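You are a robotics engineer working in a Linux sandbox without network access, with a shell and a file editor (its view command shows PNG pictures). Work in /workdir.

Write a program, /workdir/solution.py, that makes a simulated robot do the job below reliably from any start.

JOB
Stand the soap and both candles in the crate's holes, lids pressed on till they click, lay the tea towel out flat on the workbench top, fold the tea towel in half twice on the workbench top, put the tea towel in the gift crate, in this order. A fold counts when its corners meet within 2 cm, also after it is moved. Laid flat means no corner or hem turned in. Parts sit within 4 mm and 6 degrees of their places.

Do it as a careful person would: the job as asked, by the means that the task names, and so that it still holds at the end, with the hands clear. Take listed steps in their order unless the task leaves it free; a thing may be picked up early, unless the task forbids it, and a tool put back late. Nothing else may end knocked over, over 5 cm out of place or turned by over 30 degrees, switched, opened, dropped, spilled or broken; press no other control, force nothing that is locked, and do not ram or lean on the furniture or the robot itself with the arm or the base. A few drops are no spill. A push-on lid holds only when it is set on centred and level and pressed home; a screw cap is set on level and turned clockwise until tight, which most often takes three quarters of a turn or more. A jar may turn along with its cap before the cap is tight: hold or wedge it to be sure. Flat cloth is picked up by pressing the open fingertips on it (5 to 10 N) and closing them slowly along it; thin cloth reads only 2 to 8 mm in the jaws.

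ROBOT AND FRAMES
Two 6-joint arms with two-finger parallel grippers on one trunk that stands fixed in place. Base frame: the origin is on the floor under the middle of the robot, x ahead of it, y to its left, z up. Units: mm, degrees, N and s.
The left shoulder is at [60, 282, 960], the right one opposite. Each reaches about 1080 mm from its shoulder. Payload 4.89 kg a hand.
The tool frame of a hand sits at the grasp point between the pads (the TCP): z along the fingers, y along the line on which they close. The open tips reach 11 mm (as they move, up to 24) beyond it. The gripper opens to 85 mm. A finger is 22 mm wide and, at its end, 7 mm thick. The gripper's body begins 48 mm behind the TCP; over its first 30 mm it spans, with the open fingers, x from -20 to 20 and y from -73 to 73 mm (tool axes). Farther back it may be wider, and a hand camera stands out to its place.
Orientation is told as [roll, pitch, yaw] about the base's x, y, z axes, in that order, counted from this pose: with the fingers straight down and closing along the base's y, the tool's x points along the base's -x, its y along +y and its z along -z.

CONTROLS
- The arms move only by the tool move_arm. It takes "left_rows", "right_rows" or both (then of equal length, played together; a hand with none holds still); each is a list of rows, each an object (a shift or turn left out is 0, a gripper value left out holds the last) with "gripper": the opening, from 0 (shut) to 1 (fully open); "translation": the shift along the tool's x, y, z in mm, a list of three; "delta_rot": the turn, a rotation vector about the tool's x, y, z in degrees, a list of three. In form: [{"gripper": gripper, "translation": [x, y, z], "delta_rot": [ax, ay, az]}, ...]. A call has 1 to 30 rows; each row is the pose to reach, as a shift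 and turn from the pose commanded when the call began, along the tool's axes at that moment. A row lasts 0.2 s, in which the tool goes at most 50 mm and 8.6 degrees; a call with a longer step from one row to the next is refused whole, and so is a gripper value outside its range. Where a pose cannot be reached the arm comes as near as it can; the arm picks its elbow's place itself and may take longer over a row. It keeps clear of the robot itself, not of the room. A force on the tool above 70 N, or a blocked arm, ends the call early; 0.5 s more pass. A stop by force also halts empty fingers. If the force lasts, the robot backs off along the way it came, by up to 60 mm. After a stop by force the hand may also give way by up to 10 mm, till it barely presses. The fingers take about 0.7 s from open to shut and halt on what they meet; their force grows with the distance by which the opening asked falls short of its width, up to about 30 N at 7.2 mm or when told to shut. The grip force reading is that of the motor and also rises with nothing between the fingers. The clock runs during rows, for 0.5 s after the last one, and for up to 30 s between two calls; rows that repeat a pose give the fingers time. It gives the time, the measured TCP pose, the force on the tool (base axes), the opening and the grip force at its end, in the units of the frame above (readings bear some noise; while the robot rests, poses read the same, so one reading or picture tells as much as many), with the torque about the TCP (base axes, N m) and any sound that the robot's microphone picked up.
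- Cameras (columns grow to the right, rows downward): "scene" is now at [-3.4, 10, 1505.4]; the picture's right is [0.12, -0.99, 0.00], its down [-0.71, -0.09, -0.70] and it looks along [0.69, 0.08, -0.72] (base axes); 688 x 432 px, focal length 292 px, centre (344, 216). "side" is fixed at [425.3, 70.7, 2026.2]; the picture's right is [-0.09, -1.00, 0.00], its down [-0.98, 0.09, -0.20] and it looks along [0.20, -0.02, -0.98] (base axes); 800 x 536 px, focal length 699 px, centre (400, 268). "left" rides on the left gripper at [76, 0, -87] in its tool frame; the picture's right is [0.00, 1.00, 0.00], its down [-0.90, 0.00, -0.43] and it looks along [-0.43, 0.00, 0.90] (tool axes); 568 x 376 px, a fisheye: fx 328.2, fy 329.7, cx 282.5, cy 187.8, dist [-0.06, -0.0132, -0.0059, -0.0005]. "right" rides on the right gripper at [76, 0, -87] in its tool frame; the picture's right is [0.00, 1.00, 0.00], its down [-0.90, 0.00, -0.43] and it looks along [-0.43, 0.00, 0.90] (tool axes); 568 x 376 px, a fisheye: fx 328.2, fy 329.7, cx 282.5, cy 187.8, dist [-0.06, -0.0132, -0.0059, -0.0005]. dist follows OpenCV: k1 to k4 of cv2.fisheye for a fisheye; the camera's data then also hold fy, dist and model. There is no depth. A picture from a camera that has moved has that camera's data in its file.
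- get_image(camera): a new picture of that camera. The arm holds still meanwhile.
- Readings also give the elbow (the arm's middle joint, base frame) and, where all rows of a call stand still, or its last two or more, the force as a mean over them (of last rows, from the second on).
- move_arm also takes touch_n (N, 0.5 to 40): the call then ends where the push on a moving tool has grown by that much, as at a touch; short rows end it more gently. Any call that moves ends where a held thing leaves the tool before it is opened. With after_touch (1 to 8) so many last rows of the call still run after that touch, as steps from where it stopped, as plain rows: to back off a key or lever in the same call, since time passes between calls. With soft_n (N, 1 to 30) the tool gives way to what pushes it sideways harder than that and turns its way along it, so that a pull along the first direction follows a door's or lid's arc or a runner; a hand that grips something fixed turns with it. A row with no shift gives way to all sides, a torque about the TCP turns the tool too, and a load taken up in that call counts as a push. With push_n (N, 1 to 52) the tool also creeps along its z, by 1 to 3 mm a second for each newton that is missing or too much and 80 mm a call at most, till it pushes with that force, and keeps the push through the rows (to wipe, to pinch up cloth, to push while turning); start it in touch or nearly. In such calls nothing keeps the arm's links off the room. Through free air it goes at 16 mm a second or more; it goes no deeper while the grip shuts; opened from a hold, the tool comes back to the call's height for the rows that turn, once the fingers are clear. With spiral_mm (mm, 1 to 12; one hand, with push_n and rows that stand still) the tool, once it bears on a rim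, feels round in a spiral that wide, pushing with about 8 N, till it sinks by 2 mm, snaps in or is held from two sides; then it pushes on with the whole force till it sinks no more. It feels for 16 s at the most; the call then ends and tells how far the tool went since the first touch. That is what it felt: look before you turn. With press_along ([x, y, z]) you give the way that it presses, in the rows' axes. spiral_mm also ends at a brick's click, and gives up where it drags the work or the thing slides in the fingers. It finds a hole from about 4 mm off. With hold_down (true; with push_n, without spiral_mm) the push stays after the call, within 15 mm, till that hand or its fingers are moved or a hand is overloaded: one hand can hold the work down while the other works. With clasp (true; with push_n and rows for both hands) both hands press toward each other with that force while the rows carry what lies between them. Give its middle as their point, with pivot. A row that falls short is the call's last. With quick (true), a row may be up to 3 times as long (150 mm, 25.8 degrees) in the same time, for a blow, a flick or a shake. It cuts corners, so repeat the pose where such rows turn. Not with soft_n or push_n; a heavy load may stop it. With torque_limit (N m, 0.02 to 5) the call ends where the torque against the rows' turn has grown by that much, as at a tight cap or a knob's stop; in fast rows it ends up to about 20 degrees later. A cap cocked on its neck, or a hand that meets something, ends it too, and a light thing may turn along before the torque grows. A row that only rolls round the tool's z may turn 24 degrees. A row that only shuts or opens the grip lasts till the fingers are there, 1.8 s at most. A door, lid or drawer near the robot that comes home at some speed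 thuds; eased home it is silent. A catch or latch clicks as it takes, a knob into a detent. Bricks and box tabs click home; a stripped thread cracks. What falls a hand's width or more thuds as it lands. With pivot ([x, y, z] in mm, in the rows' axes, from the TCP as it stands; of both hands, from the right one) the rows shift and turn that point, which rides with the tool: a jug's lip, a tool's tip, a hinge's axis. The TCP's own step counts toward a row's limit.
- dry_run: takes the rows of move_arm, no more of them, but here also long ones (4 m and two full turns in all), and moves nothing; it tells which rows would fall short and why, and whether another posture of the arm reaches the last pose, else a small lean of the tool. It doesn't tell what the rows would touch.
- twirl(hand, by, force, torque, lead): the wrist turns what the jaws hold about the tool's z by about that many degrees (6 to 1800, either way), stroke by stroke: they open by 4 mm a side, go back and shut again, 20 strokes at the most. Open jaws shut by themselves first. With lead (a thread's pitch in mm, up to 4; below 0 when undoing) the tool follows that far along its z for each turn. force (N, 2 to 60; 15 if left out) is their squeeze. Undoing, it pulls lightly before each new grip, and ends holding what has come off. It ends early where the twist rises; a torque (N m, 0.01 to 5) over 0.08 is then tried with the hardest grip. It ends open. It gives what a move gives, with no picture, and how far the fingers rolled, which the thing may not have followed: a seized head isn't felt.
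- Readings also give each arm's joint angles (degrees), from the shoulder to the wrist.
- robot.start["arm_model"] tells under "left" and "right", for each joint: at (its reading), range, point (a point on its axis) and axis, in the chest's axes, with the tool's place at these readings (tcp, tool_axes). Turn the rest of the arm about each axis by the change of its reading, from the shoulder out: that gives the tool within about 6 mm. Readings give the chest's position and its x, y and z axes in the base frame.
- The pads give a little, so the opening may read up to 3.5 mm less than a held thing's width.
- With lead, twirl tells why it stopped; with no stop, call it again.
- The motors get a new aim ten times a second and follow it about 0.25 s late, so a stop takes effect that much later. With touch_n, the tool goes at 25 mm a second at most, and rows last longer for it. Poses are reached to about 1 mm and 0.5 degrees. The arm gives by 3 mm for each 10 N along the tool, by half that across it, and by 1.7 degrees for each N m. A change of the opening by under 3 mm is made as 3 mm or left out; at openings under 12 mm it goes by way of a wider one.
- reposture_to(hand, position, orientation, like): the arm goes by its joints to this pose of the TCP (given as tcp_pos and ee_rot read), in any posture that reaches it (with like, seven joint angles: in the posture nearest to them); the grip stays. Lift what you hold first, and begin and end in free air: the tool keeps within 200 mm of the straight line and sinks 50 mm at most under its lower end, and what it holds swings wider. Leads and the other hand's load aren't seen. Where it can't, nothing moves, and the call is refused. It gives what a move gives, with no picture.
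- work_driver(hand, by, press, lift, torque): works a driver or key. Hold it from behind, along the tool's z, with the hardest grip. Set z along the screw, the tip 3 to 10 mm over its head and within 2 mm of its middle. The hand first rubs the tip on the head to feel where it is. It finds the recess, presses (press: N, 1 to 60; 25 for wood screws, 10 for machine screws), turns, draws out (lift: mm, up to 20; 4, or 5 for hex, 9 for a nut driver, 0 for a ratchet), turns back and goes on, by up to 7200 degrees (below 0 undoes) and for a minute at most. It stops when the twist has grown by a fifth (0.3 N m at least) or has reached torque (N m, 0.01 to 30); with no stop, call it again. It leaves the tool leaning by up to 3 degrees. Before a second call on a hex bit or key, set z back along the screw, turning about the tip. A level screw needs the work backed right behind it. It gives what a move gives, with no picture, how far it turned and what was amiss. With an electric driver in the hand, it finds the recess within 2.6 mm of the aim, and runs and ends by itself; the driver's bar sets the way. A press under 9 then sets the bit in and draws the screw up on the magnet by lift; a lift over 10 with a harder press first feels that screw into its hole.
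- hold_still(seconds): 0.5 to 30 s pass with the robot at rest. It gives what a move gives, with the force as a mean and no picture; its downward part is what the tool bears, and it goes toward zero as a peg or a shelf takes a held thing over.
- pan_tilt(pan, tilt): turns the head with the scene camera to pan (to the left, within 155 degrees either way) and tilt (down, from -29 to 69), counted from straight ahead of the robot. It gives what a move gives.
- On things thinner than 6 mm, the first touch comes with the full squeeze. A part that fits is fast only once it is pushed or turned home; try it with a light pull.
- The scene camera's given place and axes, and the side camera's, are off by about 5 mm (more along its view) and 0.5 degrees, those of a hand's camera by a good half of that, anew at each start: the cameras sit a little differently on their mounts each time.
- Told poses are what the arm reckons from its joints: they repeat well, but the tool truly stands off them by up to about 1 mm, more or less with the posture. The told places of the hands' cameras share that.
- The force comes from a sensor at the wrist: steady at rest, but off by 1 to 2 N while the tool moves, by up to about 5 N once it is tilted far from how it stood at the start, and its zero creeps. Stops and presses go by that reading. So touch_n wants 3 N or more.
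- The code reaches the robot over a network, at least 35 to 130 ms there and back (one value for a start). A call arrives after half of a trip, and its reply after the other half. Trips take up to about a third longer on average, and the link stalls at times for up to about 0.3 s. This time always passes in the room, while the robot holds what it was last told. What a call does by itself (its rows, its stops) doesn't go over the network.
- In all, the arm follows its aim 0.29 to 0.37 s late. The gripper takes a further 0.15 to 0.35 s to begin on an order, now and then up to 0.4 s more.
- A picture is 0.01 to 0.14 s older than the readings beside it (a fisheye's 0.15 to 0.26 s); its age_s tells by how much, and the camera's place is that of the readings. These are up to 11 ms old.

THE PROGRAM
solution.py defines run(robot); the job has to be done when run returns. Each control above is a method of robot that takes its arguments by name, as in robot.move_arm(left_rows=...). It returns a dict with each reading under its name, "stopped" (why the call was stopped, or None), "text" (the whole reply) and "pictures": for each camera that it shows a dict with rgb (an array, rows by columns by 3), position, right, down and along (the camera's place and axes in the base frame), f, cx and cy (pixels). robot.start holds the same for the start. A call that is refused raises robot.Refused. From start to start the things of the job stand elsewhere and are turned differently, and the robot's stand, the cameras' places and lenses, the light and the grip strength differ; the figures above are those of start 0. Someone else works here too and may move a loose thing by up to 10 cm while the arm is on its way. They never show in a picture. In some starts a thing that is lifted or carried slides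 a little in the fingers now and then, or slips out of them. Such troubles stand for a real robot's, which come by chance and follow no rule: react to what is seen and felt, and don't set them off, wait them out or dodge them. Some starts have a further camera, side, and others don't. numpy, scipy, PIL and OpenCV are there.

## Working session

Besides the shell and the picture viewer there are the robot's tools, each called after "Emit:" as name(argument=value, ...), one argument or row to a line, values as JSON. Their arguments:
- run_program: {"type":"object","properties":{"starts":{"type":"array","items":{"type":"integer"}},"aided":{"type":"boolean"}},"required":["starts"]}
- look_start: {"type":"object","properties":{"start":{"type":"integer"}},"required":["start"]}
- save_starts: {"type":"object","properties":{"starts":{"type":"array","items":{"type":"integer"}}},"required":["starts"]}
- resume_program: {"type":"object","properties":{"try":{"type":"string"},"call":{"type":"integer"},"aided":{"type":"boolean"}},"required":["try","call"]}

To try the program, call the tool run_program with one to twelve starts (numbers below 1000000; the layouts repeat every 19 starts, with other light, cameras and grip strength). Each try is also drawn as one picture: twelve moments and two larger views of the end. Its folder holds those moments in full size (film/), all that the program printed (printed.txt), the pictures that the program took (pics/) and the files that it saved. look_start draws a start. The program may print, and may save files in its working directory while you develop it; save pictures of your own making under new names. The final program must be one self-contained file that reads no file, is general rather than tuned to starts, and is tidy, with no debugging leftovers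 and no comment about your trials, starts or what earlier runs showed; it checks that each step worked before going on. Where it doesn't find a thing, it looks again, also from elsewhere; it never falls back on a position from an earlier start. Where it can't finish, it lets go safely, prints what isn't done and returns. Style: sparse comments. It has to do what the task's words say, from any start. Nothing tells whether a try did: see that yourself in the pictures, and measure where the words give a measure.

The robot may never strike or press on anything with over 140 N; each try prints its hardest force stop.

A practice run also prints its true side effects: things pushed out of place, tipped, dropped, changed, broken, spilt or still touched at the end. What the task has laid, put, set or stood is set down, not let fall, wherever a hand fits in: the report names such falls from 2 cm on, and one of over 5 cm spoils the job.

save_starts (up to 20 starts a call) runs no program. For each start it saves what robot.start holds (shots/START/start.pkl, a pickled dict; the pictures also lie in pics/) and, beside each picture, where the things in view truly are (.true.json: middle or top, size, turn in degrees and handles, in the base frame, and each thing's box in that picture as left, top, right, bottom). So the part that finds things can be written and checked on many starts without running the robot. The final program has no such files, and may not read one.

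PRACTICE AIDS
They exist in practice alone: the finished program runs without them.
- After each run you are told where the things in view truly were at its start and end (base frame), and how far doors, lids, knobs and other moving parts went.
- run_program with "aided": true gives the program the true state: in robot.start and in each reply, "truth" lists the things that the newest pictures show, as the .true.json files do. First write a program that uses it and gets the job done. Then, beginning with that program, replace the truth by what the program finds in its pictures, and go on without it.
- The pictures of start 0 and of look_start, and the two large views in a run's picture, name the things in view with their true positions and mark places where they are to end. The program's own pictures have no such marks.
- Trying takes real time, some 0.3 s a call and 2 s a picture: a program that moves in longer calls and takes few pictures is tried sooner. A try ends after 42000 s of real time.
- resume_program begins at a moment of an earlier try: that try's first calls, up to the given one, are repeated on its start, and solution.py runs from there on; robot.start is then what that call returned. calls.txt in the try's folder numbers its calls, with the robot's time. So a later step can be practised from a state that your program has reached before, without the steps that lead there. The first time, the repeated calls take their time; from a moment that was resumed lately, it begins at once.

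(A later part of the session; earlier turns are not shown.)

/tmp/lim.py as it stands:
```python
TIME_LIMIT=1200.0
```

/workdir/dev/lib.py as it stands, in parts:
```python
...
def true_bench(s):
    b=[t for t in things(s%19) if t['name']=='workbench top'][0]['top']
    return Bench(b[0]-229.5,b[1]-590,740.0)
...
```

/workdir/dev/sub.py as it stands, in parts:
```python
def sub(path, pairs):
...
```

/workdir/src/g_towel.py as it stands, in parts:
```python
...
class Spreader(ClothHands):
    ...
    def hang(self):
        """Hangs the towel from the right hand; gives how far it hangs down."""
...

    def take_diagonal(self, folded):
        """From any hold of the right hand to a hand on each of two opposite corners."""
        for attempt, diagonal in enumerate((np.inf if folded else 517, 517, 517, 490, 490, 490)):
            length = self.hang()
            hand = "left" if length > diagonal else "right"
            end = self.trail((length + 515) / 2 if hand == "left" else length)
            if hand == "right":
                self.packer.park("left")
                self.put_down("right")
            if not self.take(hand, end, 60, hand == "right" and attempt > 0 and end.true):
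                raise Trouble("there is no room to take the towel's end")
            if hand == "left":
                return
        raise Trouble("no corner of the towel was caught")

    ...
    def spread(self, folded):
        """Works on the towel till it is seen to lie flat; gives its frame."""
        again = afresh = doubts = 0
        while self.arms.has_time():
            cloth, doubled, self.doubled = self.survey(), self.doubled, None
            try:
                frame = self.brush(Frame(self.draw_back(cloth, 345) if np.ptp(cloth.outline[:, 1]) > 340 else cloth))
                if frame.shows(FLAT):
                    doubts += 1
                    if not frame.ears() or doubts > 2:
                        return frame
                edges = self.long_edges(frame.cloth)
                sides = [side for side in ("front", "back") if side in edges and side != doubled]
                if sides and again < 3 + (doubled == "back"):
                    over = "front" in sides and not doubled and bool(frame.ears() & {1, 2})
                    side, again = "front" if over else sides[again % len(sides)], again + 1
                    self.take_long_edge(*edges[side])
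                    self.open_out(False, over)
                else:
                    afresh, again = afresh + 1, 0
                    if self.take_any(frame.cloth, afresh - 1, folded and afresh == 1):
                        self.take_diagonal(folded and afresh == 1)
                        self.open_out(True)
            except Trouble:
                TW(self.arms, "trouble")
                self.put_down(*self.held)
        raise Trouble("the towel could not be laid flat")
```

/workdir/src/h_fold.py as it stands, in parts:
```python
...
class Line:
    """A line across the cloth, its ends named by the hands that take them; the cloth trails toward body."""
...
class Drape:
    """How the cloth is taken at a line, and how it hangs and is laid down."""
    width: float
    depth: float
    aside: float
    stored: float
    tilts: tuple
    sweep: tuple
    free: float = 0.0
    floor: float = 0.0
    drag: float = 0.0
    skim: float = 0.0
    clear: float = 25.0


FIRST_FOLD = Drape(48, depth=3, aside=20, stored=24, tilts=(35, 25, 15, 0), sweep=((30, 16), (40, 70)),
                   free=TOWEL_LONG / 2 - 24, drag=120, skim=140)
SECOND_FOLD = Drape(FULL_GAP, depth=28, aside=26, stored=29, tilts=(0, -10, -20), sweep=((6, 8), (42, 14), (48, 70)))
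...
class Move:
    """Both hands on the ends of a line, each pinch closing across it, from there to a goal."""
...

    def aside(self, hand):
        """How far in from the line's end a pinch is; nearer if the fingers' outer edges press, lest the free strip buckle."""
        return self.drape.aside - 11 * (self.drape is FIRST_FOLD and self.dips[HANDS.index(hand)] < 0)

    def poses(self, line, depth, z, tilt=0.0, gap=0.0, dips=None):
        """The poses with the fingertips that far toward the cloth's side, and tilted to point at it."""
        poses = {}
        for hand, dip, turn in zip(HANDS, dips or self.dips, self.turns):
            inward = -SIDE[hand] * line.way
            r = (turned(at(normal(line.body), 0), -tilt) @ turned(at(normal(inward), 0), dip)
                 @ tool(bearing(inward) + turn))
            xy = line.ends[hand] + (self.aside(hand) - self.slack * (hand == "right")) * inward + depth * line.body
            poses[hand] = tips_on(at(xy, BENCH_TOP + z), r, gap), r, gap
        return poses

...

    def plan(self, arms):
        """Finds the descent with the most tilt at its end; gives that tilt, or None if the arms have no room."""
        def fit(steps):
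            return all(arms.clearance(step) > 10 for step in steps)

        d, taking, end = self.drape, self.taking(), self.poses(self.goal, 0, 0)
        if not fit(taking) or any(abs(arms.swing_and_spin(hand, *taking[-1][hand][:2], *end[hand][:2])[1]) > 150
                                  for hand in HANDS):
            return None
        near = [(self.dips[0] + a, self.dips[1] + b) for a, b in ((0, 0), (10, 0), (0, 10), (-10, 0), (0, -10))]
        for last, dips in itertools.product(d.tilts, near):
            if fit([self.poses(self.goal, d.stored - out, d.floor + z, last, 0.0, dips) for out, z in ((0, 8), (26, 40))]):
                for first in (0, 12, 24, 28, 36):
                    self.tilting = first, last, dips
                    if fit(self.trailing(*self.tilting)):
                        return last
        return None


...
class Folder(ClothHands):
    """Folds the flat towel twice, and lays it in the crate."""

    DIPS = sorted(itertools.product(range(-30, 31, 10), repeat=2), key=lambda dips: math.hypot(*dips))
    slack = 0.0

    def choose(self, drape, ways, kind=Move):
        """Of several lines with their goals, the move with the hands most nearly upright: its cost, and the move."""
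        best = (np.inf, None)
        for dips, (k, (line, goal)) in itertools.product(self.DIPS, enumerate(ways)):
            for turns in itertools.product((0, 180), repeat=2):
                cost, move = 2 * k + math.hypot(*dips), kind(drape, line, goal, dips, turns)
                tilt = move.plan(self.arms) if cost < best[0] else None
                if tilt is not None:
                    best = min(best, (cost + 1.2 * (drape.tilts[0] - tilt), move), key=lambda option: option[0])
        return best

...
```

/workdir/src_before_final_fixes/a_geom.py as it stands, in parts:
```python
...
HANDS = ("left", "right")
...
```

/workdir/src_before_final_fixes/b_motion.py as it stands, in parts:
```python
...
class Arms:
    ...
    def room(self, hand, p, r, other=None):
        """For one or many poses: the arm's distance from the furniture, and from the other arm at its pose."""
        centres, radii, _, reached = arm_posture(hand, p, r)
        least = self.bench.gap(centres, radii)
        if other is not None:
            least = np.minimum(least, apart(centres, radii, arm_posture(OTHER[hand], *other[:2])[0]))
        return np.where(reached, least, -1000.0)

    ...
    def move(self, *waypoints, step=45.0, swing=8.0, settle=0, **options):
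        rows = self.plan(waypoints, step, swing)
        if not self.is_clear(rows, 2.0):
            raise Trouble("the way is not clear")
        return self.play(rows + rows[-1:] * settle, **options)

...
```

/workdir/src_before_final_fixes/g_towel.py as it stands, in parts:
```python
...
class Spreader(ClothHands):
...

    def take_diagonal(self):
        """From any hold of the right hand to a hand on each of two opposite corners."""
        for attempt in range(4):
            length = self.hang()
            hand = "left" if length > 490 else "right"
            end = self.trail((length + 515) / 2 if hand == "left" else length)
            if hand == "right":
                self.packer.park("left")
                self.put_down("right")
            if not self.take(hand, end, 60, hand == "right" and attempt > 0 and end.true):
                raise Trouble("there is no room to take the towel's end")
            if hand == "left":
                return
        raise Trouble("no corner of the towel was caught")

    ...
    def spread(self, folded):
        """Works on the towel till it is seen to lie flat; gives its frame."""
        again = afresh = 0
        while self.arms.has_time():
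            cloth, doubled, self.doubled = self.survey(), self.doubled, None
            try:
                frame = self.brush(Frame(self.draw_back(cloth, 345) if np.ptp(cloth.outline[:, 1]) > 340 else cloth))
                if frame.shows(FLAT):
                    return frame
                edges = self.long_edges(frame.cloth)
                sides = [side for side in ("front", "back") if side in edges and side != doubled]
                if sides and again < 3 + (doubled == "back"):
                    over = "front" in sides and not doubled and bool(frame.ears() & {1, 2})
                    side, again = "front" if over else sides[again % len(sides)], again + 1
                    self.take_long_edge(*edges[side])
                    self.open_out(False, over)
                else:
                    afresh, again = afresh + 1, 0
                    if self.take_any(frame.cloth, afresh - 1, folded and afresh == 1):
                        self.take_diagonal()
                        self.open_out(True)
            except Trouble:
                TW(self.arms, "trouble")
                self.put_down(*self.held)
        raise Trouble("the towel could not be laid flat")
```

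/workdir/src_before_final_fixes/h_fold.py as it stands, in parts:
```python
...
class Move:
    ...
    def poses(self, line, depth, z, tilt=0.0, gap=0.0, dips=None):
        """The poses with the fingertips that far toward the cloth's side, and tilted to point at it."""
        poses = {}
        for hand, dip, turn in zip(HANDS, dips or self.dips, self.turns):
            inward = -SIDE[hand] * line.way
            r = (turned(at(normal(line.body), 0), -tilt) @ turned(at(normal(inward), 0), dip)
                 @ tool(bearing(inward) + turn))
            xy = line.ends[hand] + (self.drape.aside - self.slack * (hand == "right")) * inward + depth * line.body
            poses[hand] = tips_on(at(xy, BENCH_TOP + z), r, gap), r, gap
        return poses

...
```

```bash
cd /workdir/dev; export PYTHONPATH=.:$PYTHONPATH; cat > ed.py <<'EOF'
from sub import sub
sub('../src/h_fold.py',[
("""    def aside(self, hand):
        \"\"\"How far in from the line's end a pinch is; nearer if the fingers' outer edges press, lest the free strip buckle.\"\"\"
        return self.drape.aside - 11 * (self.drape is FIRST_FOLD and self.dips[HANDS.index(hand)] < 0)

""",""),
("""(self.aside(hand) - self.slack * (hand == "right"))""","""(self.drape.aside - self.slack * (hand == "right"))"""),
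("""    clear: float = 25.0

""","""    clear: float = 25.0
    least_dip: float = -30.0
    bend: float = 10.0

"""),
("""FIRST_FOLD = Drape(48""","""DIPS = sorted(itertools.product(range(-30, 31, 10), repeat=2), key=lambda dips: math.hypot(*dips))
FIRST_FOLD = Drape(48"""),
("""drag=120, skim=140)""","""drag=120, skim=140, least_dip=0, bend=37)"""),
("""    DIPS = sorted(itertools.product(range(-30, 31, 10), repeat=2), key=lambda dips: math.hypot(*dips))
    slack = 0.0
""","""    slack = 0.0
"""),
("""    def plan(self, arms):
        \"\"\"Finds the descent with the most tilt at its end; gives that tilt, or None if the arms have no room.\"\"\"
""","""    def plan(self, arms, budget):
        \"\"\"Finds a descent with much tilt at its end and little bend of the line; gives its cost, if under the budget.\"\"\"
"""),
("""        near = [(self.dips[0] + a, self.dips[1] + b) for a, b in ((0, 0), (10, 0), (0, 10), (-10, 0), (0, -10))]
        for last, dips in itertools.product(d.tilts, near):
            if fit([self.poses(self.goal, d.stored - out, d.floor + z, last, 0.0, dips) for out, z in ((0, 8), (26, 40))]):
""","""        options = sorted((1.2 * (d.tilts[0] - last) + 1.5 * max(math.hypot(*bend) - 10, 0), k, last)
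                         for last in d.tilts for k, bend in enumerate(DIPS) if math.hypot(*bend) <= d.bend)
        for cost, k, last in options:
            dips = np.add(self.dips, DIPS[k]).tolist()
            ends = (self.poses(self.goal, d.stored - out, d.floor + z, last, 0.0, dips) for out, z in ((0, 8), (26, 40)))
            if cost < budget and fit(ends):
"""),
("""                        return last
""","""                        return cost
"""),
("""itertools.product(self.DIPS, enumerate(ways)):
""","""itertools.product(DIPS, enumerate(ways)):
"""),
("""                tilt = move.plan(self.arms) if cost < best[0] else None
                if tilt is not None:
                    best = min(best, (cost + 1.2 * (drape.tilts[0] - tilt), move), key=lambda option: option[0])
""","""                extra = move.plan(self.arms, best[0] - cost) if cost < best[0] and min(dips) >= drape.least_dip else None
                if extra is not None:
                    best = cost + extra, move
"""),
])
sub('../src/g_towel.py',[
("""    def take_diagonal(self, folded):
        \"\"\"From any hold of the right hand to a hand on each of two opposite corners.\"\"\"
        for attempt, diagonal in enumerate((np.inf if folded else 517, 517, 517, 490, 490, 490)):
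            length = self.hang()
            hand = "left" if length > diagonal else "right"
""","""    def take_diagonal(self):
        \"\"\"From any hold of the right hand to a hand on each of two opposite corners.\"\"\"
        for attempt in range(6):
            length = self.hang()
            hand = "left" if length > 490 else "right"
"""),
("""self.take_diagonal(folded and afresh == 1)""","""self.take_diagonal()"""),
("""hand == "right" and attempt > 0 and end.true)""","""hand == "right" and attempt > 0 and end.run > 55)"""),
])
EOF
python3 ed.py; cd ..;  STEPS=f1,f2,turn,crate bash dev/par.sh dev/f2.py
```

```text
 0 568 -530 room 18(0s) f1 22(3s) f2 20(2s) turn 42(0s) crate 18(10s) home 18(0s) 0 [(180,(0,10),(28,25,[-10,20])),(90,(0,0),(0,-10,[0,0])),(([0.,-50.]),),(90,(0,0),(36,0,[0,0]))]
 1 518 -380 room 18(1s) f1 18(3s) f2 20(2s) turn 42(0s) crate 18(4s) home 18(1s) 0 [(0,(10,0),(36,35,[20,-10])),(90,(0,0),(0,-10,[0,0])),(([0.,0.]),),(90,(0,-10),(36,24,[0,-20]))]
 2 418 -580 room 17(1s) f1 11(2s) f2 20(2s) turn 42(0s) crate 18(2s) home 17(1s) 0 [(180,(0,10),(36,35,[-10,20])),(90,(0,10),(0,-10,[0,10])),(([0.,0.]),),(90,(0,10),(12,24,[0,10]))]
 3 468 -480 room 31(0s) f1 22(2s) f2 20(2s) turn 42(0s) crate 20(2s) home 31(0s) 0 [(180,(0,10),(28,35,[-10,20])),(90,(0,0),(0,-10,[0,0])),(([0.,0.]),),(90,(0,0),(12,24,[0,0]))]
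 4 518 -480 room 83(0s) f1 22(2s) f2 20(2s) turn 42(0s) crate 20(10s) home 21(0s) 0 [(180,(0,10),(28,35,[-10,20])),(90,(0,0),(0,-10,[0,0])),(([0.,-50.]),),(90,(0,0),(36,0,[0,0]))]
 5 518 -480 room 33(1s) f1 22(2s) f2 20(2s) turn 42(0s) crate 20(2s) home 33(1s) 0 [(180,(0,10),(28,35,[-10,20])),(90,(0,0),(0,-10,[0,0])),(([0.,0.]),),(90,(0,0),(24,24,[0,0]))]
 6 418 -430 room 18(0s) f1 22(3s) f2 20(2s) turn 42(0s) crate 18(5s) home 18(0s) 0 [(0,(10,0),(28,35,[20,-10])),(90,(0,0),(0,-10,[0,0])),(([0.,0.]),),(90,(0,0),(36,0,[0,0]))]
 7 418 -530 room 18(0s) f1 23(3s) f2 20(2s) turn 42(0s) crate 18(6s) home 18(0s) 0 [(180,(0,10),(28,35,[-10,20])),(90,(0,10),(0,-10,[0,10])),(([0.,0.]),),(90,(0,10),(24,0,[0,10]))]
 8 518 -480 room 17(0s) f1 22(2s) f2 20(2s) turn 42(0s) crate 18(10s) home 17(0s) 0 [(180,(0,10),(28,35,[-10,20])),(90,(0,0),(0,-10,[0,0])),(([0.,-50.]),),(90,(0,0),(36,0,[0,0]))]
 9 468 -480 room 18(1s) f1 22(3s) f2 20(2s) turn 42(0s) crate 18(2s) home 18(1s) 0 [(180,(0,10),(28,35,[-10,20])),(90,(0,0),(0,-10,[0,0])),(([0.,0.]),),(90,(0,0),(24,24,[0,0]))]
10 418 -480 room 84(0s) f1 22(3s) f2 20(2s) turn 42(0s) crate 20(2s) home 31(0s) 0 [(0,(10,0),(28,35,[20,-10])),(90,(0,0),(0,-10,[0,0])),(([0.,0.]),),(90,(0,0),(12,24,[0,0]))]
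11 468 -380 room 18(0s) f1 17(3s) f2 18(2s) turn 42(0s) crate 18(11s) home 18(0s) 0 [(0,(10,0),(28,35,[20,-10])),(90,(0,0),(0,-10,[0,0])),(([0.,-50.]),),(90,(0,0),(36,0,[0,-10]))]
12 418 -480 room 18(0s) f1 22(3s) f2 20(2s) turn 42(0s) crate 18(4s) home 18(0s) 0 [(0,(10,0),(28,35,[20,-10])),(90,(0,0),(0,-10,[0,0])),(([0.,0.]),),(90,(0,0),(24,0,[0,0]))]
13 418 -380 room 18(0s) f1 17(3s) f2 16(2s) turn 37(0s) crate 17(2s) home 18(0s) 0 [(0,(10,0),(28,35,[20,-10])),(90,(0,0),(0,-10,[0,0])),(([0.,0.]),),(90,(0,0),(36,24,[0,0]))]
14 418 -430 room 18(0s) f1 22(3s) f2 20(2s) turn 42(0s) crate 18(5s) home 18(0s) 0 [(0,(10,0),(28,35,[20,-10])),(90,(0,0),(0,-10,[0,0])),(([0.,0.]),),(90,(0,0),(36,0,[0,0]))]
15 468 -480 room 18(1s) f1 22(3s) f2 20(2s) turn 42(0s) crate 18(2s) home 18(1s) 0 [(180,(0,10),(28,35,[-10,20])),(90,(0,0),(0,-10,[0,0])),(([0.,0.]),),(90,(0,0),(24,24,[0,0]))]
16 568 -480 room 83(0s) f1 21(3s) f2 20(2s) turn 42(0s) crate 20(2s) home 31(0s) 0 [(180,(0,10),(28,25,[-10,20])),(90,(0,0),(0,-10,[0,0])),(([0.,0.]),),(90,(0,0),(36,24,[0,0]))]
17 468 -530 room 18(0s) f1 22(2s) f2 20(2s) turn 42(0s) crate 18(2s) home 18(0s) 0 [(180,(0,10),(28,35,[-10,20])),(90,(0,0),(0,-10,[0,0])),(([0.,0.]),),(90,(0,0),(12,24,[0,0]))]
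18 418 -530 room 52(1s) f1 23(3s) f2 20(2s) turn 42(0s) crate 20(2s) home 52(1s) 0 [(180,(0,10),(28,35,[-10,20])),(90,(0,10),(0,-10,[0,10])),(([0.,0.]),),(90,(0,10),(12,24,[0,10]))]
```

```bash
cd /workdir/dev; export PYTHONPATH=.:$PYTHONPATH; cat > ed.py <<'EOF'
from sub import sub
sub('../src/h_fold.py',[
("""        for hand, dip, turn in zip(HANDS, dips or self.dips, self.turns):
""","""        for hand, first_dip, dip, turn in zip(HANDS, self.dips, dips or self.dips, self.turns):
"""),
("""            xy = line.ends[hand] + (self.drape.aside - self.slack * (hand == "right")) * inward + depth * line.body
""","""            aside = self.drape.aside + 11 * (np.sign(dip) - np.sign(first_dip)) - self.slack * (hand == "right")
            xy = line.ends[hand] + aside * inward + depth * line.body
"""),
])
EOF
python3 ed.py; cat > /tmp/t.py <<'EOF'
from fake import *
B=true_bench(3); F,K=np.array([B.front+14,B.right+330]),np.array([B.front+340,B.right+330])
for line,turns,d0,d1 in ((Line(F,K),(180,0),(10,0),[20,-10]),(Line(K,F,-1),(0,180),(0,10),[-10,20])):
    m=Move(FIRST_FOLD,line,line,d0,turns)
    for dd,t in ((None,0),(d1,0),(d1,35)):
        print({h:(p+24*r[:,2]-[B.front,B.right,740]).round(1).tolist() for h,(p,r,g) in m.poses(line,0,10,t,0.0,dd).items()})
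EOF
python3 /tmp/t.py; cd ..;  STEPS=f1 bash dev/par.sh dev/f2.py | cut -c1-100;  bash dev/full.sh /tmp/lim.py
```

```text
 0 568 -530 room 18(0s) f1 9(2s) home 18(0s) 0 [(180,(0,0),(24,35,[-10,20]))]
 1 518 -380 room 18(1s) f1 18(3s) home 18(1s) 0 [(0,(10,0),(36,35,[20,-10]))]
 2 418 -580 room 17(1s) f1 23(2s) home 16(1s) 0 [(180,(0,10),(28,35,[-10,20]))]
 3 468 -480 room 31(0s) f1 23(3s) home 25(0s) 0 [(180,(0,10),(28,35,[-10,20]))]
 4 518 -480 room 83(0s) f1 23(2s) home 21(0s) 0 [(180,(0,10),(28,35,[-10,20]))]
 5 518 -480 room 33(1s) f1 23(2s) home 26(1s) 0 [(180,(0,10),(28,35,[-10,20]))]
 6 418 -430 room 18(0s) f1 22(3s) home 17(0s) 0 [(0,(10,0),(28,35,[20,-10]))]
 7 418 -530 room 18(0s) f1 23(2s) home 16(0s) 0 [(180,(0,10),(28,35,[-10,20]))]
 8 518 -480 room 17(0s) f1 23(2s) home FAIL the crate cannot be taken hold @slide:23 0 [(180,(0,10),
 9 468 -480 room 18(1s) f1 23(2s) home 16(1s) 0 [(180,(0,10),(28,35,[-10,20]))]
10 418 -480 room 84(0s) f1 22(3s) home 31(0s) 0 [(0,(10,0),(28,35,[20,-10]))]
11 468 -380 room 18(0s) f1 17(3s) home 13(0s) 0 [(0,(10,0),(28,35,[20,-10]))]
12 418 -480 room 18(0s) f1 22(3s) home 18(0s) 0 [(0,(10,0),(28,35,[20,-10]))]
13 418 -380 room 18(0s) f1 17(3s) home 18(0s) 0 [(0,(10,0),(28,35,[20,-10]))]
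14 418 -430 room 18(0s) f1 22(3s) home 14(0s) 0 [(0,(10,0),(28,35,[20,-10]))]
15 468 -480 room 18(1s) f1 23(3s) home 16(1s) 0 [(180,(0,10),(28,35,[-10,20]))]
16 568 -480 room 83(0s) f1 23(3s) home 31(0s) 0 [(180,(0,10),(28,25,[-10,20]))]
17 468 -530 room 18(0s) f1 23(2s) home 16(1s) 0 [(180,(0,10),(28,35,[-10,20]))]
18 418 -530 room 52(1s) f1 23(3s) home 39(1s) 0 [(180,(0,10),(28,35,[-10,20]))]
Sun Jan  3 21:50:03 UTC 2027Traceback (most recent call last):
  File "/tmp/t.py", line 2, in <module>
    B=true_bench(3); F,K=np.array([B.front+14,B.right+330]),np.array([B.front+340,B.right+330])
  File "/workdir/dev/lib.py", line 12, in true_bench
    b=[t for t in things(s%19) if t['name']=='workbench top'][0]['top']
      ~~~~~~~~~~~~~~~~~~~~~~~~~~~~~~~~~~~~~~~~~~~~~~~~~~~~~~~^^^
IndexError: list index out of range
```

```bash
cd /workdir; PYTHONPATH=dev:$PYTHONPATH python3 /tmp/t.py; tail -2 solution.py
```

```text
{'left': [330.8, 330.0, 11.9], 'right': [34.0, 330.0, 10.0]}
{'left': [330.3, 330.0, 13.8], 'right': [33.8, 330.0, 11.9]}
{'left': [330.3, 332.2, 13.1], 'right': [33.3, 331.0, 11.5]}
{'left': [34.0, 330.0, 10.0], 'right': [330.8, 330.0, 11.9]}
{'left': [33.8, 330.0, 11.9], 'right': [330.3, 330.0, 13.8]}
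{'left': [33.3, 331.0, 11.5], 'right': [330.3, 332.2, 13.1]}
Arms=XArms; run=guarded(run)
TIME_LIMIT=1200.0
```

Emit:
run_program(
  starts=[114,120,122,123,124,125,126,127,128,130,131,135],
  aided=true,
)

```text
start 114: the program ran to its end; ended at 1148 s after 497 calls; force stops 0; side effects: none; picture: runs/071_start114/film.png
truly, at the start (base frame, mm): green potted candle middle [751.0, 101.0, 770.0], turned 78.0 degrees; green potted candle middle [788.0, 281.0, 770.0], turned 78.0 degrees; purple soap bar middle [796.0, 186.0, 770.0], turned 86.0 degrees; wooden candle lid middle [850.0, 103.0, 756.0], turned 78.0 degrees; wooden candle lid middle [879.0, 240.0, 756.0], turned 78.0 degrees; tea towel middle [767.0, -413.0, 762.0], its own corners [[737.0, -435.0, 741.0], [875.0, -393.0, 741.0], [761.0, -353.0, 772.0], [607.0, -426.0, 741.0]], 18% lying open; workbench top top [798.0, 60.0, 740.0], turned -90.0 degrees; gift crate top [815.0, 182.0, 746.0], turned 78.0 degrees; gift crate middle [781.0, 189.0, 756.0], turned 78.0 degrees
truly, at the end (base frame, mm): green potted candle middle [656.0, 114.0, 770.0], turned 80.0 degrees; green potted candle middle [693.0, 305.0, 770.0], turned 79.0 degrees; purple soap bar middle [674.0, 209.0, 770.0], turned 79.0 degrees; wooden candle lid middle [656.0, 114.0, 797.0], turned 80.0 degrees; wooden candle lid middle [693.0, 305.0, 797.0], turned 79.0 degrees; tea towel middle [818.0, 181.0, 749.0], its own corners [[759.0, 306.0, 748.0], [766.0, 307.0, 747.0], [765.0, 300.0, 754.0], [753.0, 299.0, 751.0]], 26% lying open; workbench top top [798.0, 60.0, 740.0], turned -90.0 degrees; gift crate top [817.0, 181.0, 746.0], turned 79.0 degrees; gift crate middle [783.0, 188.0,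 756.0], turned 79.0 degrees

start 120: the program ran to its end; ended at 710 s after 329 calls; force stops 0; side effects: none; picture: runs/071_start120/film.png
truly, at the start (base frame, mm): green potted candle middle [622.0, 235.0, 770.0], turned 91.0 degrees; green potted candle middle [619.0, 419.0, 770.0], turned 91.0 degrees; purple soap bar middle [647.0, 327.0, 770.0], turned 99.0 degrees; wooden candle lid middle [718.0, 258.0, 756.0], turned 91.0 degrees; wooden candle lid middle [716.0, 398.0, 756.0], turned 91.0 degrees; tea towel middle [619.0, -313.0, 764.0], its own corners [[618.0, -351.0, 741.0], [710.0, -240.0, 741.0], [589.0, -252.0, 757.0], [481.0, -411.0, 741.0]], 19% lying open; workbench top top [648.0, 160.0, 740.0], turned -90.0 degrees; gift crate top [667.0, 327.0, 746.0], turned 91.0 degrees; ribbon rack leaflet middle [851.0, -60.0, 991.0], turned -90.0 degrees; gift crate middle [632.0, 327.0, 756.0], turned 91.0 degrees; candle pyramid leaflet middle [851.0, 380.0, 991.0], turned -90.0 degrees
truly, at the end (base frame, mm): green potted candle middle [524.0, 228.0, 770.0], turned 90.0 degrees; green potted candle middle [522.0, 423.0, 770.0], turned 92.0 degrees; purple soap bar middle [523.0, 325.0, 770.0], turned 90.0 degrees; wooden candle lid middle [524.0, 228.0, 797.0], turned 90.0 degrees; wooden candle lid middle [522.0, 423.0, 797.0], turned 91.0 degrees; tea towel middle [662.0, 326.0, 750.0], its own corners [[590.0, 441.0, 752.0], [581.0, 436.0, 748.0], [590.0, 443.0, 749.0], [593.0, 442.0, 747.0]], 26% lying open; workbench top top [648.0, 160.0, 740.0], turned -90.0 degrees; gift crate top [668.0, 327.0, 746.0], turned 91.0 degrees; gift crate middle [633.0, 327.0, 756.0], turned 91.0 degrees

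start 122: the program ran to its end; ended at 890 s after 408 calls; force stops 0; side effects: none; picture: runs/071_start122/film.png
truly, at the start (base frame, mm): green potted candle middle [639.0, 136.0, 770.0], turned 31.0 degrees; green potted candle middle [797.0, 230.0, 770.0], turned 31.0 degrees; purple soap bar middle [732.0, 160.0, 770.0], turned 39.0 degrees; wooden candle lid middle [708.0, 64.0, 756.0], turned 31.0 degrees; wooden candle lid middle [828.0, 136.0, 756.0], turned 31.0 degrees; tea towel middle [735.0, -319.0, 765.0], its own corners [[729.0, -353.0, 741.0], [817.0, -234.0, 741.0], [690.0, -274.0, 768.0], [614.0, -427.0, 741.0]], 19% lying open; workbench top top [748.0, 110.0, 740.0], turned -90.0 degrees; gift crate top [742.0, 143.0, 746.0], turned 31.0 degrees; candle pyramid leaflet middle [951.0, 330.0, 991.0], turned -90.0 degrees; gift crate middle [724.0, 173.0, 756.0], turned 31.0 degrees; ribbon rack leaflet middle [951.0, -110.0, 991.0], turned -90.0 degrees
truly, at the end (base frame, mm): green potted candle middle [582.0, 216.0, 770.0], turned 33.0 degrees; green potted candle middle [751.0, 315.0, 770.0], turned 29.0 degrees; purple soap bar middle [667.0, 266.0, 770.0], turned 30.0 degrees; wooden candle lid middle [582.0, 216.0, 797.0], turned 30.0 degrees; wooden candle lid middle [751.0, 315.0, 797.0], turned 30.0 degrees; tea towel middle [739.0, 142.0, 749.0], its own corners [[790.0, 268.0, 747.0], [799.0, 266.0, 747.0], [792.0, 259.0, 754.0], [787.0, 270.0, 750.0]], 27% lying open; workbench top top [748.0, 110.0, 740.0], turned -90.0 degrees; gift crate top [740.0, 140.0, 746.0], turned 30.0 degrees

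start 123: the program ran to its end; ended at 1438 s after 587 calls; force stops 0; side effects: none; picture: runs/071_start123/film.png
truly, at the start (base frame, mm): green potted candle middle [597.0, 252.0, 770.0], turned -5.0 degrees; green potted candle middle [780.0, 235.0, 770.0], turned -5.0 degrees; purple soap bar middle [686.0, 217.0, 770.0], turned 3.0 degrees; wooden candle lid middle [610.0, 153.0, 756.0], turned -5.0 degrees; wooden candle lid middle [749.0, 141.0, 756.0], turned -5.0 degrees; tea towel middle [668.0, -346.0, 764.0], its own corners [[649.0, -375.0, 741.0], [758.0, -276.0, 741.0], [639.0, -283.0, 761.0], [532.0, -430.0, 741.0]], 18% lying open; workbench top top [698.0, 110.0, 740.0], turned -90.0 degrees; gift crate top [684.0, 197.0, 746.0], turned -5.0 degrees; candle pyramid leaflet middle [901.0, 330.0, 991.0], turned -90.0 degrees; gift crate middle [687.0, 232.0, 756.0], turned -5.0 degrees; ribbon rack leaflet middle [901.0, -110.0, 991.0], turned -90.0 degrees
truly, at the end (base frame, mm): green potted candle middle [597.0, 352.0, 770.0], turned -5.0 degrees; green potted candle middle [792.0, 338.0, 770.0], turned -4.0 degrees; purple soap bar middle [693.0, 345.0, 770.0], turned -4.0 degrees; wooden candle lid middle [597.0, 352.0, 797.0], turned -5.0 degrees; wooden candle lid middle [792.0, 338.0, 797.0], turned -5.0 degrees; tea towel middle [582.0, -134.0, 746.0], its own corners [[556.0, 73.0, 749.0], [581.0, -345.0, 744.0], [706.0, -370.0, 741.0], [634.0, 46.0, 750.0]], 60% lying open; workbench top top [698.0, 110.0, 740.0], turned -90.0 degrees; gift crate top [683.0, 200.0, 746.0], turned -4.0 degrees
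Not done: lay the towel out flat
Not done: fold the towel once
Not done: fold the towel again
Not done: put the towel in the crate

start 124: the program ran to its end; ended at 647 s after 297 calls; force stops 0; side effects: none; picture: runs/071_start124/film.png
truly, at the start (base frame, mm): green potted candle middle [617.0, 412.0, 770.0], turned -90.0 degrees; green potted candle middle [617.0, 228.0, 770.0], turned -90.0 degrees; purple soap bar middle [590.0, 320.0, 770.0], turned -82.0 degrees; wooden candle lid middle [520.0, 390.0, 756.0], turned -90.0 degrees; wooden candle lid middle [520.0, 250.0, 756.0], turned -90.0 degrees; tea towel middle [657.0, -373.0, 764.0], its own corners [[639.0, -407.0, 741.0], [755.0, -323.0, 741.0], [637.0, -308.0, 762.0], [513.0, -433.0, 741.0]], 18% lying open; workbench top top [648.0, 110.0, 740.0], turned -90.0 degrees; gift crate top [570.0, 320.0, 746.0], turned -90.0 degrees; ribbon rack leaflet middle [851.0, -110.0, 991.0], turned -90.0 degrees; candle pyramid leaflet middle [851.0, 330.0, 991.0], turned -90.0 degrees; gift crate middle [605.0, 320.0, 756.0], turned -90.0 degrees
truly, at the end (base frame, mm): green potted candle middle [715.0, 419.0, 770.0], turned -90.0 degrees; green potted candle middle [716.0, 225.0, 770.0], turned -90.0 degrees; purple soap bar middle [715.0, 321.0, 770.0], turned -90.0 degrees; wooden candle lid middle [715.0, 419.0, 797.0], turned -91.0 degrees; wooden candle lid middle [716.0, 225.0, 797.0], turned -90.0 degrees; tea towel middle [569.0, 320.0, 750.0], its own corners [[496.0, 435.0, 749.0], [501.0, 435.0, 755.0], [498.0, 435.0, 747.0], [498.0, 437.0, 748.0]], 26% lying open; workbench top top [648.0, 110.0, 740.0], turned -90.0 degrees; gift crate top [570.0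, 320.0, 746.0], turned -90.0 degrees; gift crate middle [605.0, 320.0, 756.0], turned -90.0 degrees

start 125: the program ran to its end; ended at 1288 s after 541 calls; force stops 0; side effects: none; picture: runs/071_start125/film.png
truly, at the start (base frame, mm): green potted candle middle [662.0, 321.0, 770.0], turned 78.0 degrees; green potted candle middle [701.0, 501.0, 770.0], turned 78.0 degrees; purple soap bar middle [708.0, 406.0, 770.0], turned 86.0 degrees; wooden candle lid middle [761.0, 322.0, 756.0], turned 78.0 degrees; wooden candle lid middle [791.0, 459.0, 756.0], turned 78.0 degrees; tea towel middle [721.0, -302.0, 763.0], its own corners [[704.0, -325.0, 741.0], [829.0, -252.0, 741.0], [686.0, -243.0, 775.0], [571.0, -351.0, 741.0]], 19% lying open; workbench top top [698.0, 210.0, 740.0], turned -90.0 degrees; gift crate top [727.0, 401.0, 746.0], turned 78.0 degrees; gift crate middle [693.0, 409.0, 756.0], turned 78.0 degrees; candle pyramid leaflet middle [901.0, 430.0, 991.0], turned -90.0 degrees; ribbon rack leaflet middle [901.0, -10.0, 991.0], turned -90.0 degrees; yellow baby t-shirt middle [728.0, 700.0, 763.0], its own corners (two of the hem, then the upper outer ends) [[784.0, 651.0, 775.0], [632.0, 650.0, 742.0], [714.0, 796.0, 741.0], [803.0, 668.0, 767.0]], the middle of its top edge [795.0, 655.0, 742.0], 25% lying open
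truly, at the end (base frame, mm): green potted candle middle [564.0, 335.0, 770.0], turned 80.0 degrees; green potted candle middle [598.0, 526.0, 770.0], turned 80.0 degrees; purple soap bar middle [581.0, 430.0, 770.0], turned 80.0 degrees; wooden candle lid middle [564.0, 335.0, 797.0], turned 80.0 degrees; wooden candle lid middle [598.0, 526.0, 797.0], turned 80.0 degrees; tea towel middle [673.0, -162.0, 759.0], its own corners [[630.0, -248.0, 741.0], [694.0, -251.0, 741.0], [656.0, -245.0, 744.0], [711.0, -191.0, 741.0]], 16% lying open; workbench top top [698.0, 210.0, 740.0], turned -90.0 degrees; gift crate top [724.0, 404.0, 746.0], turned 80.0 degrees; gift crate middle [690.0, 410.0, 756.0], turned 80.0 degrees; paint bottle middle [522.0, -536.0, 739.0], turned -163.0 degrees
Not done: lay the towel out flat
Not done: fold the towel once
Not done: fold the towel again
Not done: put the towel in the crate

start 126: the program ran to its end; ended at 1424 s after 578 calls; force stops 0; side effects: none; picture: runs/071_start126/film.png
truly, at the start (base frame, mm): green potted candle middle [636.0, 80.0, 770.0], turned 101.0 degrees; green potted candle middle [600.0, 261.0, 770.0], turned 101.0 degrees; purple soap bar middle [645.0, 176.0, 770.0], turned 109.0 degrees; wooden candle lid middle [727.0, 121.0, 756.0], turned 101.0 degrees; wooden candle lid middle [700.0, 258.0, 756.0], turned 101.0 degrees; tea towel middle [651.0, -380.0, 763.0], its own corners [[629.0, -407.0, 741.0], [754.0, -332.0, 741.0], [630.0, -317.0, 773.0], [497.0, -425.0, 741.0]], 18% lying open; workbench top top [648.0, 110.0, 740.0], turned -90.0 degrees; gift crate top [664.0, 180.0, 746.0], turned 101.0 degrees; candle pyramid leaflet middle [851.0, 330.0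, 991.0], turned -90.0 degrees; ribbon rack leaflet middle [851.0, -110.0, 991.0], turned -90.0 degrees; gift crate middle [630.0, 173.0, 756.0], turned 101.0 degrees
truly, at the end (base frame, mm): green potted candle middle [535.0, 59.0, 770.0], turned 112.0 degrees; green potted candle middle [504.0, 252.0, 770.0], turned 102.0 degrees; purple soap bar middle [519.0, 156.0, 770.0], turned 99.0 degrees; wooden candle lid middle [535.0, 59.0, 797.0], turned 97.0 degrees; wooden candle lid middle [504.0, 252.0, 797.0], turned 99.0 degrees; tea towel middle [659.0, 177.0, 750.0], its own corners [[569.0, 281.0, 752.0], [572.0, 279.0, 754.0], [571.0, 281.0, 749.0], [570.0, 281.0, 751.0]], 26% lying open; workbench top top [648.0, 110.0, 740.0], turned -90.0 degrees; gift crate top [663.0, 179.0, 746.0], turned 99.0 degrees

start 127: the program ran to its end; ended at 887 s after 384 calls; force stops 0; side effects: none; picture: runs/071_start127/film.png
truly, at the start (base frame, mm): green potted candle middle [668.0, 474.0, 770.0], turned -90.0 degrees; green potted candle middle [668.0, 290.0, 770.0], turned -90.0 degrees; purple soap bar middle [641.0, 382.0, 770.0], turned -82.0 degrees; wooden candle lid middle [571.0, 452.0, 756.0], turned -90.0 degrees; wooden candle lid middle [571.0, 312.0, 756.0], turned -90.0 degrees; tea towel middle [602.0, -181.0, 763.0], its own corners [[572.0, -201.0, 741.0], [717.0, -156.0, 741.0], [585.0, -120.0, 777.0], [432.0, -201.0, 741.0]], 19% lying open; workbench top top [648.0, 210.0, 740.0], turned -90.0 degrees; gift crate top [621.0, 382.0, 746.0], turned -90.0 degrees; ribbon rack leaflet middle [851.0, -10.0, 991.0], turned -90.0 degrees; candle pyramid leaflet middle [851.0, 430.0, 991.0], turned -90.0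 degrees; yellow baby t-shirt middle [678.0, 700.0, 763.0], its own corners (two of the hem, then the upper outer ends) [[734.0, 651.0, 775.0], [582.0, 650.0, 742.0], [664.0, 796.0, 741.0], [753.0, 668.0, 767.0]], the middle of its top edge [745.0, 655.0, 742.0], 25% lying open; gift crate middle [656.0, 382.0, 756.0], turned -90.0 degrees
truly, at the end (base frame, mm): green potted candle middle [766.0, 480.0, 770.0], turned -89.0 degrees; green potted candle middle [766.0, 286.0, 770.0], turned -90.0 degrees; purple soap bar middle [765.0, 383.0, 770.0], turned -90.0 degrees; wooden candle lid middle [766.0, 480.0, 797.0], turned -90.0 degrees; wooden candle lid middle [766.0, 286.0, 797.0], turned -90.0 degrees; tea towel middle [625.0, 385.0, 750.0], its own corners [[544.0, 496.0, 748.0], [549.0, 498.0, 747.0], [549.0, 493.0, 754.0], [542.0, 498.0, 749.0]], 26% lying open; workbench top top [648.0, 210.0, 740.0], turned -90.0 degrees; gift crate top [620.0, 383.0, 746.0], turned -90.0 degrees; thread spool middle [489.0, -576.0, 935.0], turned -179.0 degrees; paint bottle middle [472.0, -536.0, 739.0], turned -163.0 degrees

start 128: the program ran to its end; ended at 986 s after 440 calls; force stops 0; side effects: none; picture: runs/071_start128/film.png
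truly, at the start (base frame, mm): green potted candle middle [626.0, 171.0, 770.0], turned 86.0 degrees; green potted candle middle [638.0, 354.0, 770.0], turned 86.0 degrees; purple soap bar middle [659.0, 261.0, 770.0], turned 94.0 degrees; wooden candle lid middle [724.0, 186.0, 756.0], turned 86.0 degrees; wooden candle lid middle [734.0, 326.0, 756.0], turned 86.0 degrees; tea towel middle [684.0, -299.0, 765.0], its own corners [[678.0, -331.0, 741.0], [769.0, -223.0, 741.0], [653.0, -237.0, 763.0], [548.0, -383.0, 741.0]], 18% lying open; workbench top top [648.0, 160.0, 740.0], turned -90.0 degrees; gift crate top [679.0, 259.0, 746.0], turned 86.0 degrees; candle pyramid leaflet middle [851.0, 380.0, 991.0], turned -90.0 degrees; gift crate middle [644.0, 262.0, 756.0], turned 86.0 degrees; ribbon rack leaflet middle [851.0, -60.0, 991.0], turned -90.0 degrees; yellow baby t-shirt middle [678.0, 650.0, 763.0], its own corners (two of the hem, then the upper outer ends) [[734.0, 601.0, 775.0], [582.0, 600.0, 742.0], [664.0, 746.0, 741.0], [753.0, 618.0, 767.0]], the middle of its top edge [745.0, 605.0, 742.0], 25% lying open
truly, at the end (base frame, mm): green potted candle middle [525.0, 167.0, 770.0], turned 87.0 degrees; green potted candle middle [533.0, 362.0, 770.0], turned 88.0 degrees; purple soap bar middle [528.0, 265.0, 770.0], turned 88.0 degrees; wooden candle lid middle [525.0, 167.0, 797.0], turned 87.0 degrees; wooden candle lid middle [533.0, 362.0, 797.0], turned 88.0 degrees; tea towel middle [673.0, 259.0, 750.0], its own corners [[602.0, 371.0, 753.0], [596.0, 374.0, 751.0], [601.0, 374.0, 748.0], [603.0, 374.0, 747.0]], 26% lying open; workbench top top [648.0, 160.0, 740.0], turned -90.0 degrees; gift crate top [674.0, 259.0, 746.0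], turned 88.0 degrees

start 130: the program ran to its end; ended at 952 s after 411 calls; force stops 0; side effects: none; picture: runs/071_start130/film.png
truly, at the start (base frame, mm): green potted candle middle [767.0, 412.0, 770.0], turned -90.0 degrees; green potted candle middle [767.0, 228.0, 770.0], turned -90.0 degrees; purple soap bar middle [740.0, 320.0, 770.0], turned -82.0 degrees; wooden candle lid middle [670.0, 390.0, 756.0], turned -90.0 degrees; wooden candle lid middle [670.0, 250.0, 756.0], turned -90.0 degrees; tea towel middle [819.0, -371.0, 763.0], its own corners [[801.0, -394.0, 741.0], [916.0, -300.0, 741.0], [780.0, -311.0, 772.0], [704.0, -457.0, 741.0]], 18% lying open; workbench top top [798.0, 110.0, 740.0], turned -90.0 degrees; gift crate top [720.0, 320.0, 746.0], turned -90.0 degrees; gift crate middle [755.0, 320.0, 756.0], turned -90.0 degrees; yellow baby t-shirt middle [828.0, 600.0, 763.0], its own corners (two of the hem, then the upper outer ends) [[884.0, 552.0, 775.0], [732.0, 550.0, 742.0], [814.0, 696.0, 741.0], [903.0, 569.0, 767.0]], the middle of its top edge [894.0, 555.0, 742.0], 25% lying open; candle pyramid leaflet middle [1001.0, 330.0, 991.0], turned -90.0 degrees
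truly, at the end (base frame, mm): green potted candle middle [866.0, 417.0, 770.0], turned -90.0 degrees; green potted candle middle [866.0, 223.0, 770.0], turned -90.0 degrees; purple soap bar middle [866.0, 320.0, 770.0], turned -90.0 degrees; wooden candle lid middle [866.0, 417.0, 797.0], turned -90.0 degrees; wooden candle lid middle [865.0, 223.0, 798.0], turned -90.0 degrees; tea towel middle [721.0, 317.0, 750.0], its own corners [[649.0, 427.0, 747.0], [648.0, 430.0, 749.0], [632.0, 425.0, 753.0], [646.0, 419.0, 762.0]], 26% lying open; workbench top top [798.0, 110.0, 740.0], turned -90.0 degrees; gift crate top [720.0, 320.0, 746.0], turned -90.0 degrees; gift crate middle [755.0, 320.0, 756.0], turned -90.0 degrees

start 131: the program ran to its end; ended at 1110 s after 454 calls; force stops 0; side effects: none; picture: runs/071_start131/film.png
truly, at the start (base frame, mm): green potted candle middle [629.0, 197.0, 770.0], turned -48.0 degrees; green potted candle middle [753.0, 60.0, 770.0], turned -48.0 degrees; purple soap bar middle [671.0, 111.0, 770.0], turned -40.0 degrees; wooden candle lid middle [572.0, 116.0, 756.0], turned -48.0 degrees; wooden candle lid middle [666.0, 12.0, 756.0], turned -48.0 degrees; tea towel middle [715.0, -431.0, 765.0], its own corners [[697.0, -460.0, 741.0], [823.0, -387.0, 741.0], [679.0, -371.0, 772.0], [578.0, -487.0, 741.0]], 17% lying open; workbench top top [698.0, 60.0, 740.0], turned -90.0 degrees; gift crate top [656.0, 97.0, 746.0], turned -48.0 degrees; ribbon rack leaflet middle [901.0, -160.0, 991.0], turned -90.0 degrees; candle pyramid leaflet middle [901.0, 280.0, 991.0], turned -90.0 degrees; gift crate middle [682.0, 121.0, 756.0], turned -48.0 degrees
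truly, at the end (base frame, mm): green potted candle middle [698.0, 266.0, 770.0], turned -47.0 degrees; green potted candle middle [829.0, 122.0, 770.0], turned -47.0 degrees; purple soap bar middle [764.0, 195.0, 770.0], turned -48.0 degrees; wooden candle lid middle [698.0, 266.0, 797.0], turned -47.0 degrees; wooden candle lid middle [829.0, 122.0, 797.0], turned -48.0 degrees; tea towel middle [656.0, 100.0, 749.0], its own corners [[522.0, 122.0, 747.0], [528.0, 130.0, 747.0], [528.0, 133.0, 758.0], [525.0, 122.0, 761.0]], 27% lying open; workbench top top [698.0, 60.0, 740.0], turned -90.0 degrees; gift crate top [656.0, 96.0, 746.0], turned -48.0 degrees

start 135: the program ran to its end; ended at 753 s after 351 calls; force stops 0; side effects: none; picture: runs/071_start135/film.png
truly, at the start (base frame, mm): green potted candle middle [537.0, 231.0, 770.0], turned -14.0 degrees; green potted candle middle [715.0, 188.0, 770.0], turned -14.0 degrees; purple soap bar middle [620.0, 183.0, 770.0], turned -6.0 degrees; wooden candle lid middle [535.0, 132.0, 756.0], turned -14.0 degrees; wooden candle lid middle [671.0, 99.0, 756.0], turned -14.0 degrees; tea towel middle [647.0, -420.0, 765.0], its own corners [[623.0, -433.0, 741.0], [760.0, -403.0, 741.0], [636.0, -349.0, 777.0], [479.0, -421.0, 741.0]], 18% lying open; workbench top top [648.0, 10.0, 740.0], turned -90.0 degrees; gift crate top [615.0, 164.0, 746.0], turned -14.0 degrees; ribbon rack leaflet middle [851.0, -210.0, 991.0], turned -90.0 degrees; gift crate middle [623.0, 198.0, 756.0], turned -14.0 degrees; candle pyramid leaflet middle [851.0, 230.0, 991.0], turned -90.0 degrees; yellow baby t-shirt middle [678.0, 500.0, 763.0], its own corners (two of the hem, then the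 upper outer ends) [[734.0, 451.0, 775.0], [582.0, 450.0, 742.0], [664.0, 596.0, 741.0], [753.0, 468.0, 767.0]], the middle of its top edge [745.0, 455.0, 742.0], 25% lying open
truly, at the end (base frame, mm): green potted candle middle [555.0, 328.0, 770.0], turned -14.0 degrees; green potted candle middle [744.0, 282.0, 770.0], turned -13.0 degrees; purple soap bar middle [650.0, 305.0, 770.0], turned -13.0 degrees; wooden candle lid middle [555.0, 328.0, 797.0], turned -13.0 degrees; wooden candle lid middle [745.0, 282.0, 798.0], turned -14.0 degrees; tea towel middle [617.0, 164.0, 749.0], its own corners [[494.0, 107.0, 747.0], [490.0, 122.0, 747.0], [495.0, 119.0, 753.0], [493.0, 106.0, 748.0]], 27% lying open; workbench top top [648.0, 10.0, 740.0], turned -90.0 degrees; gift crate top [615.0, 164.0, 746.0], turned -14.0 degrees; gift crate middle [623.0, 198.0, 756.0], turned -14.0 degrees
```

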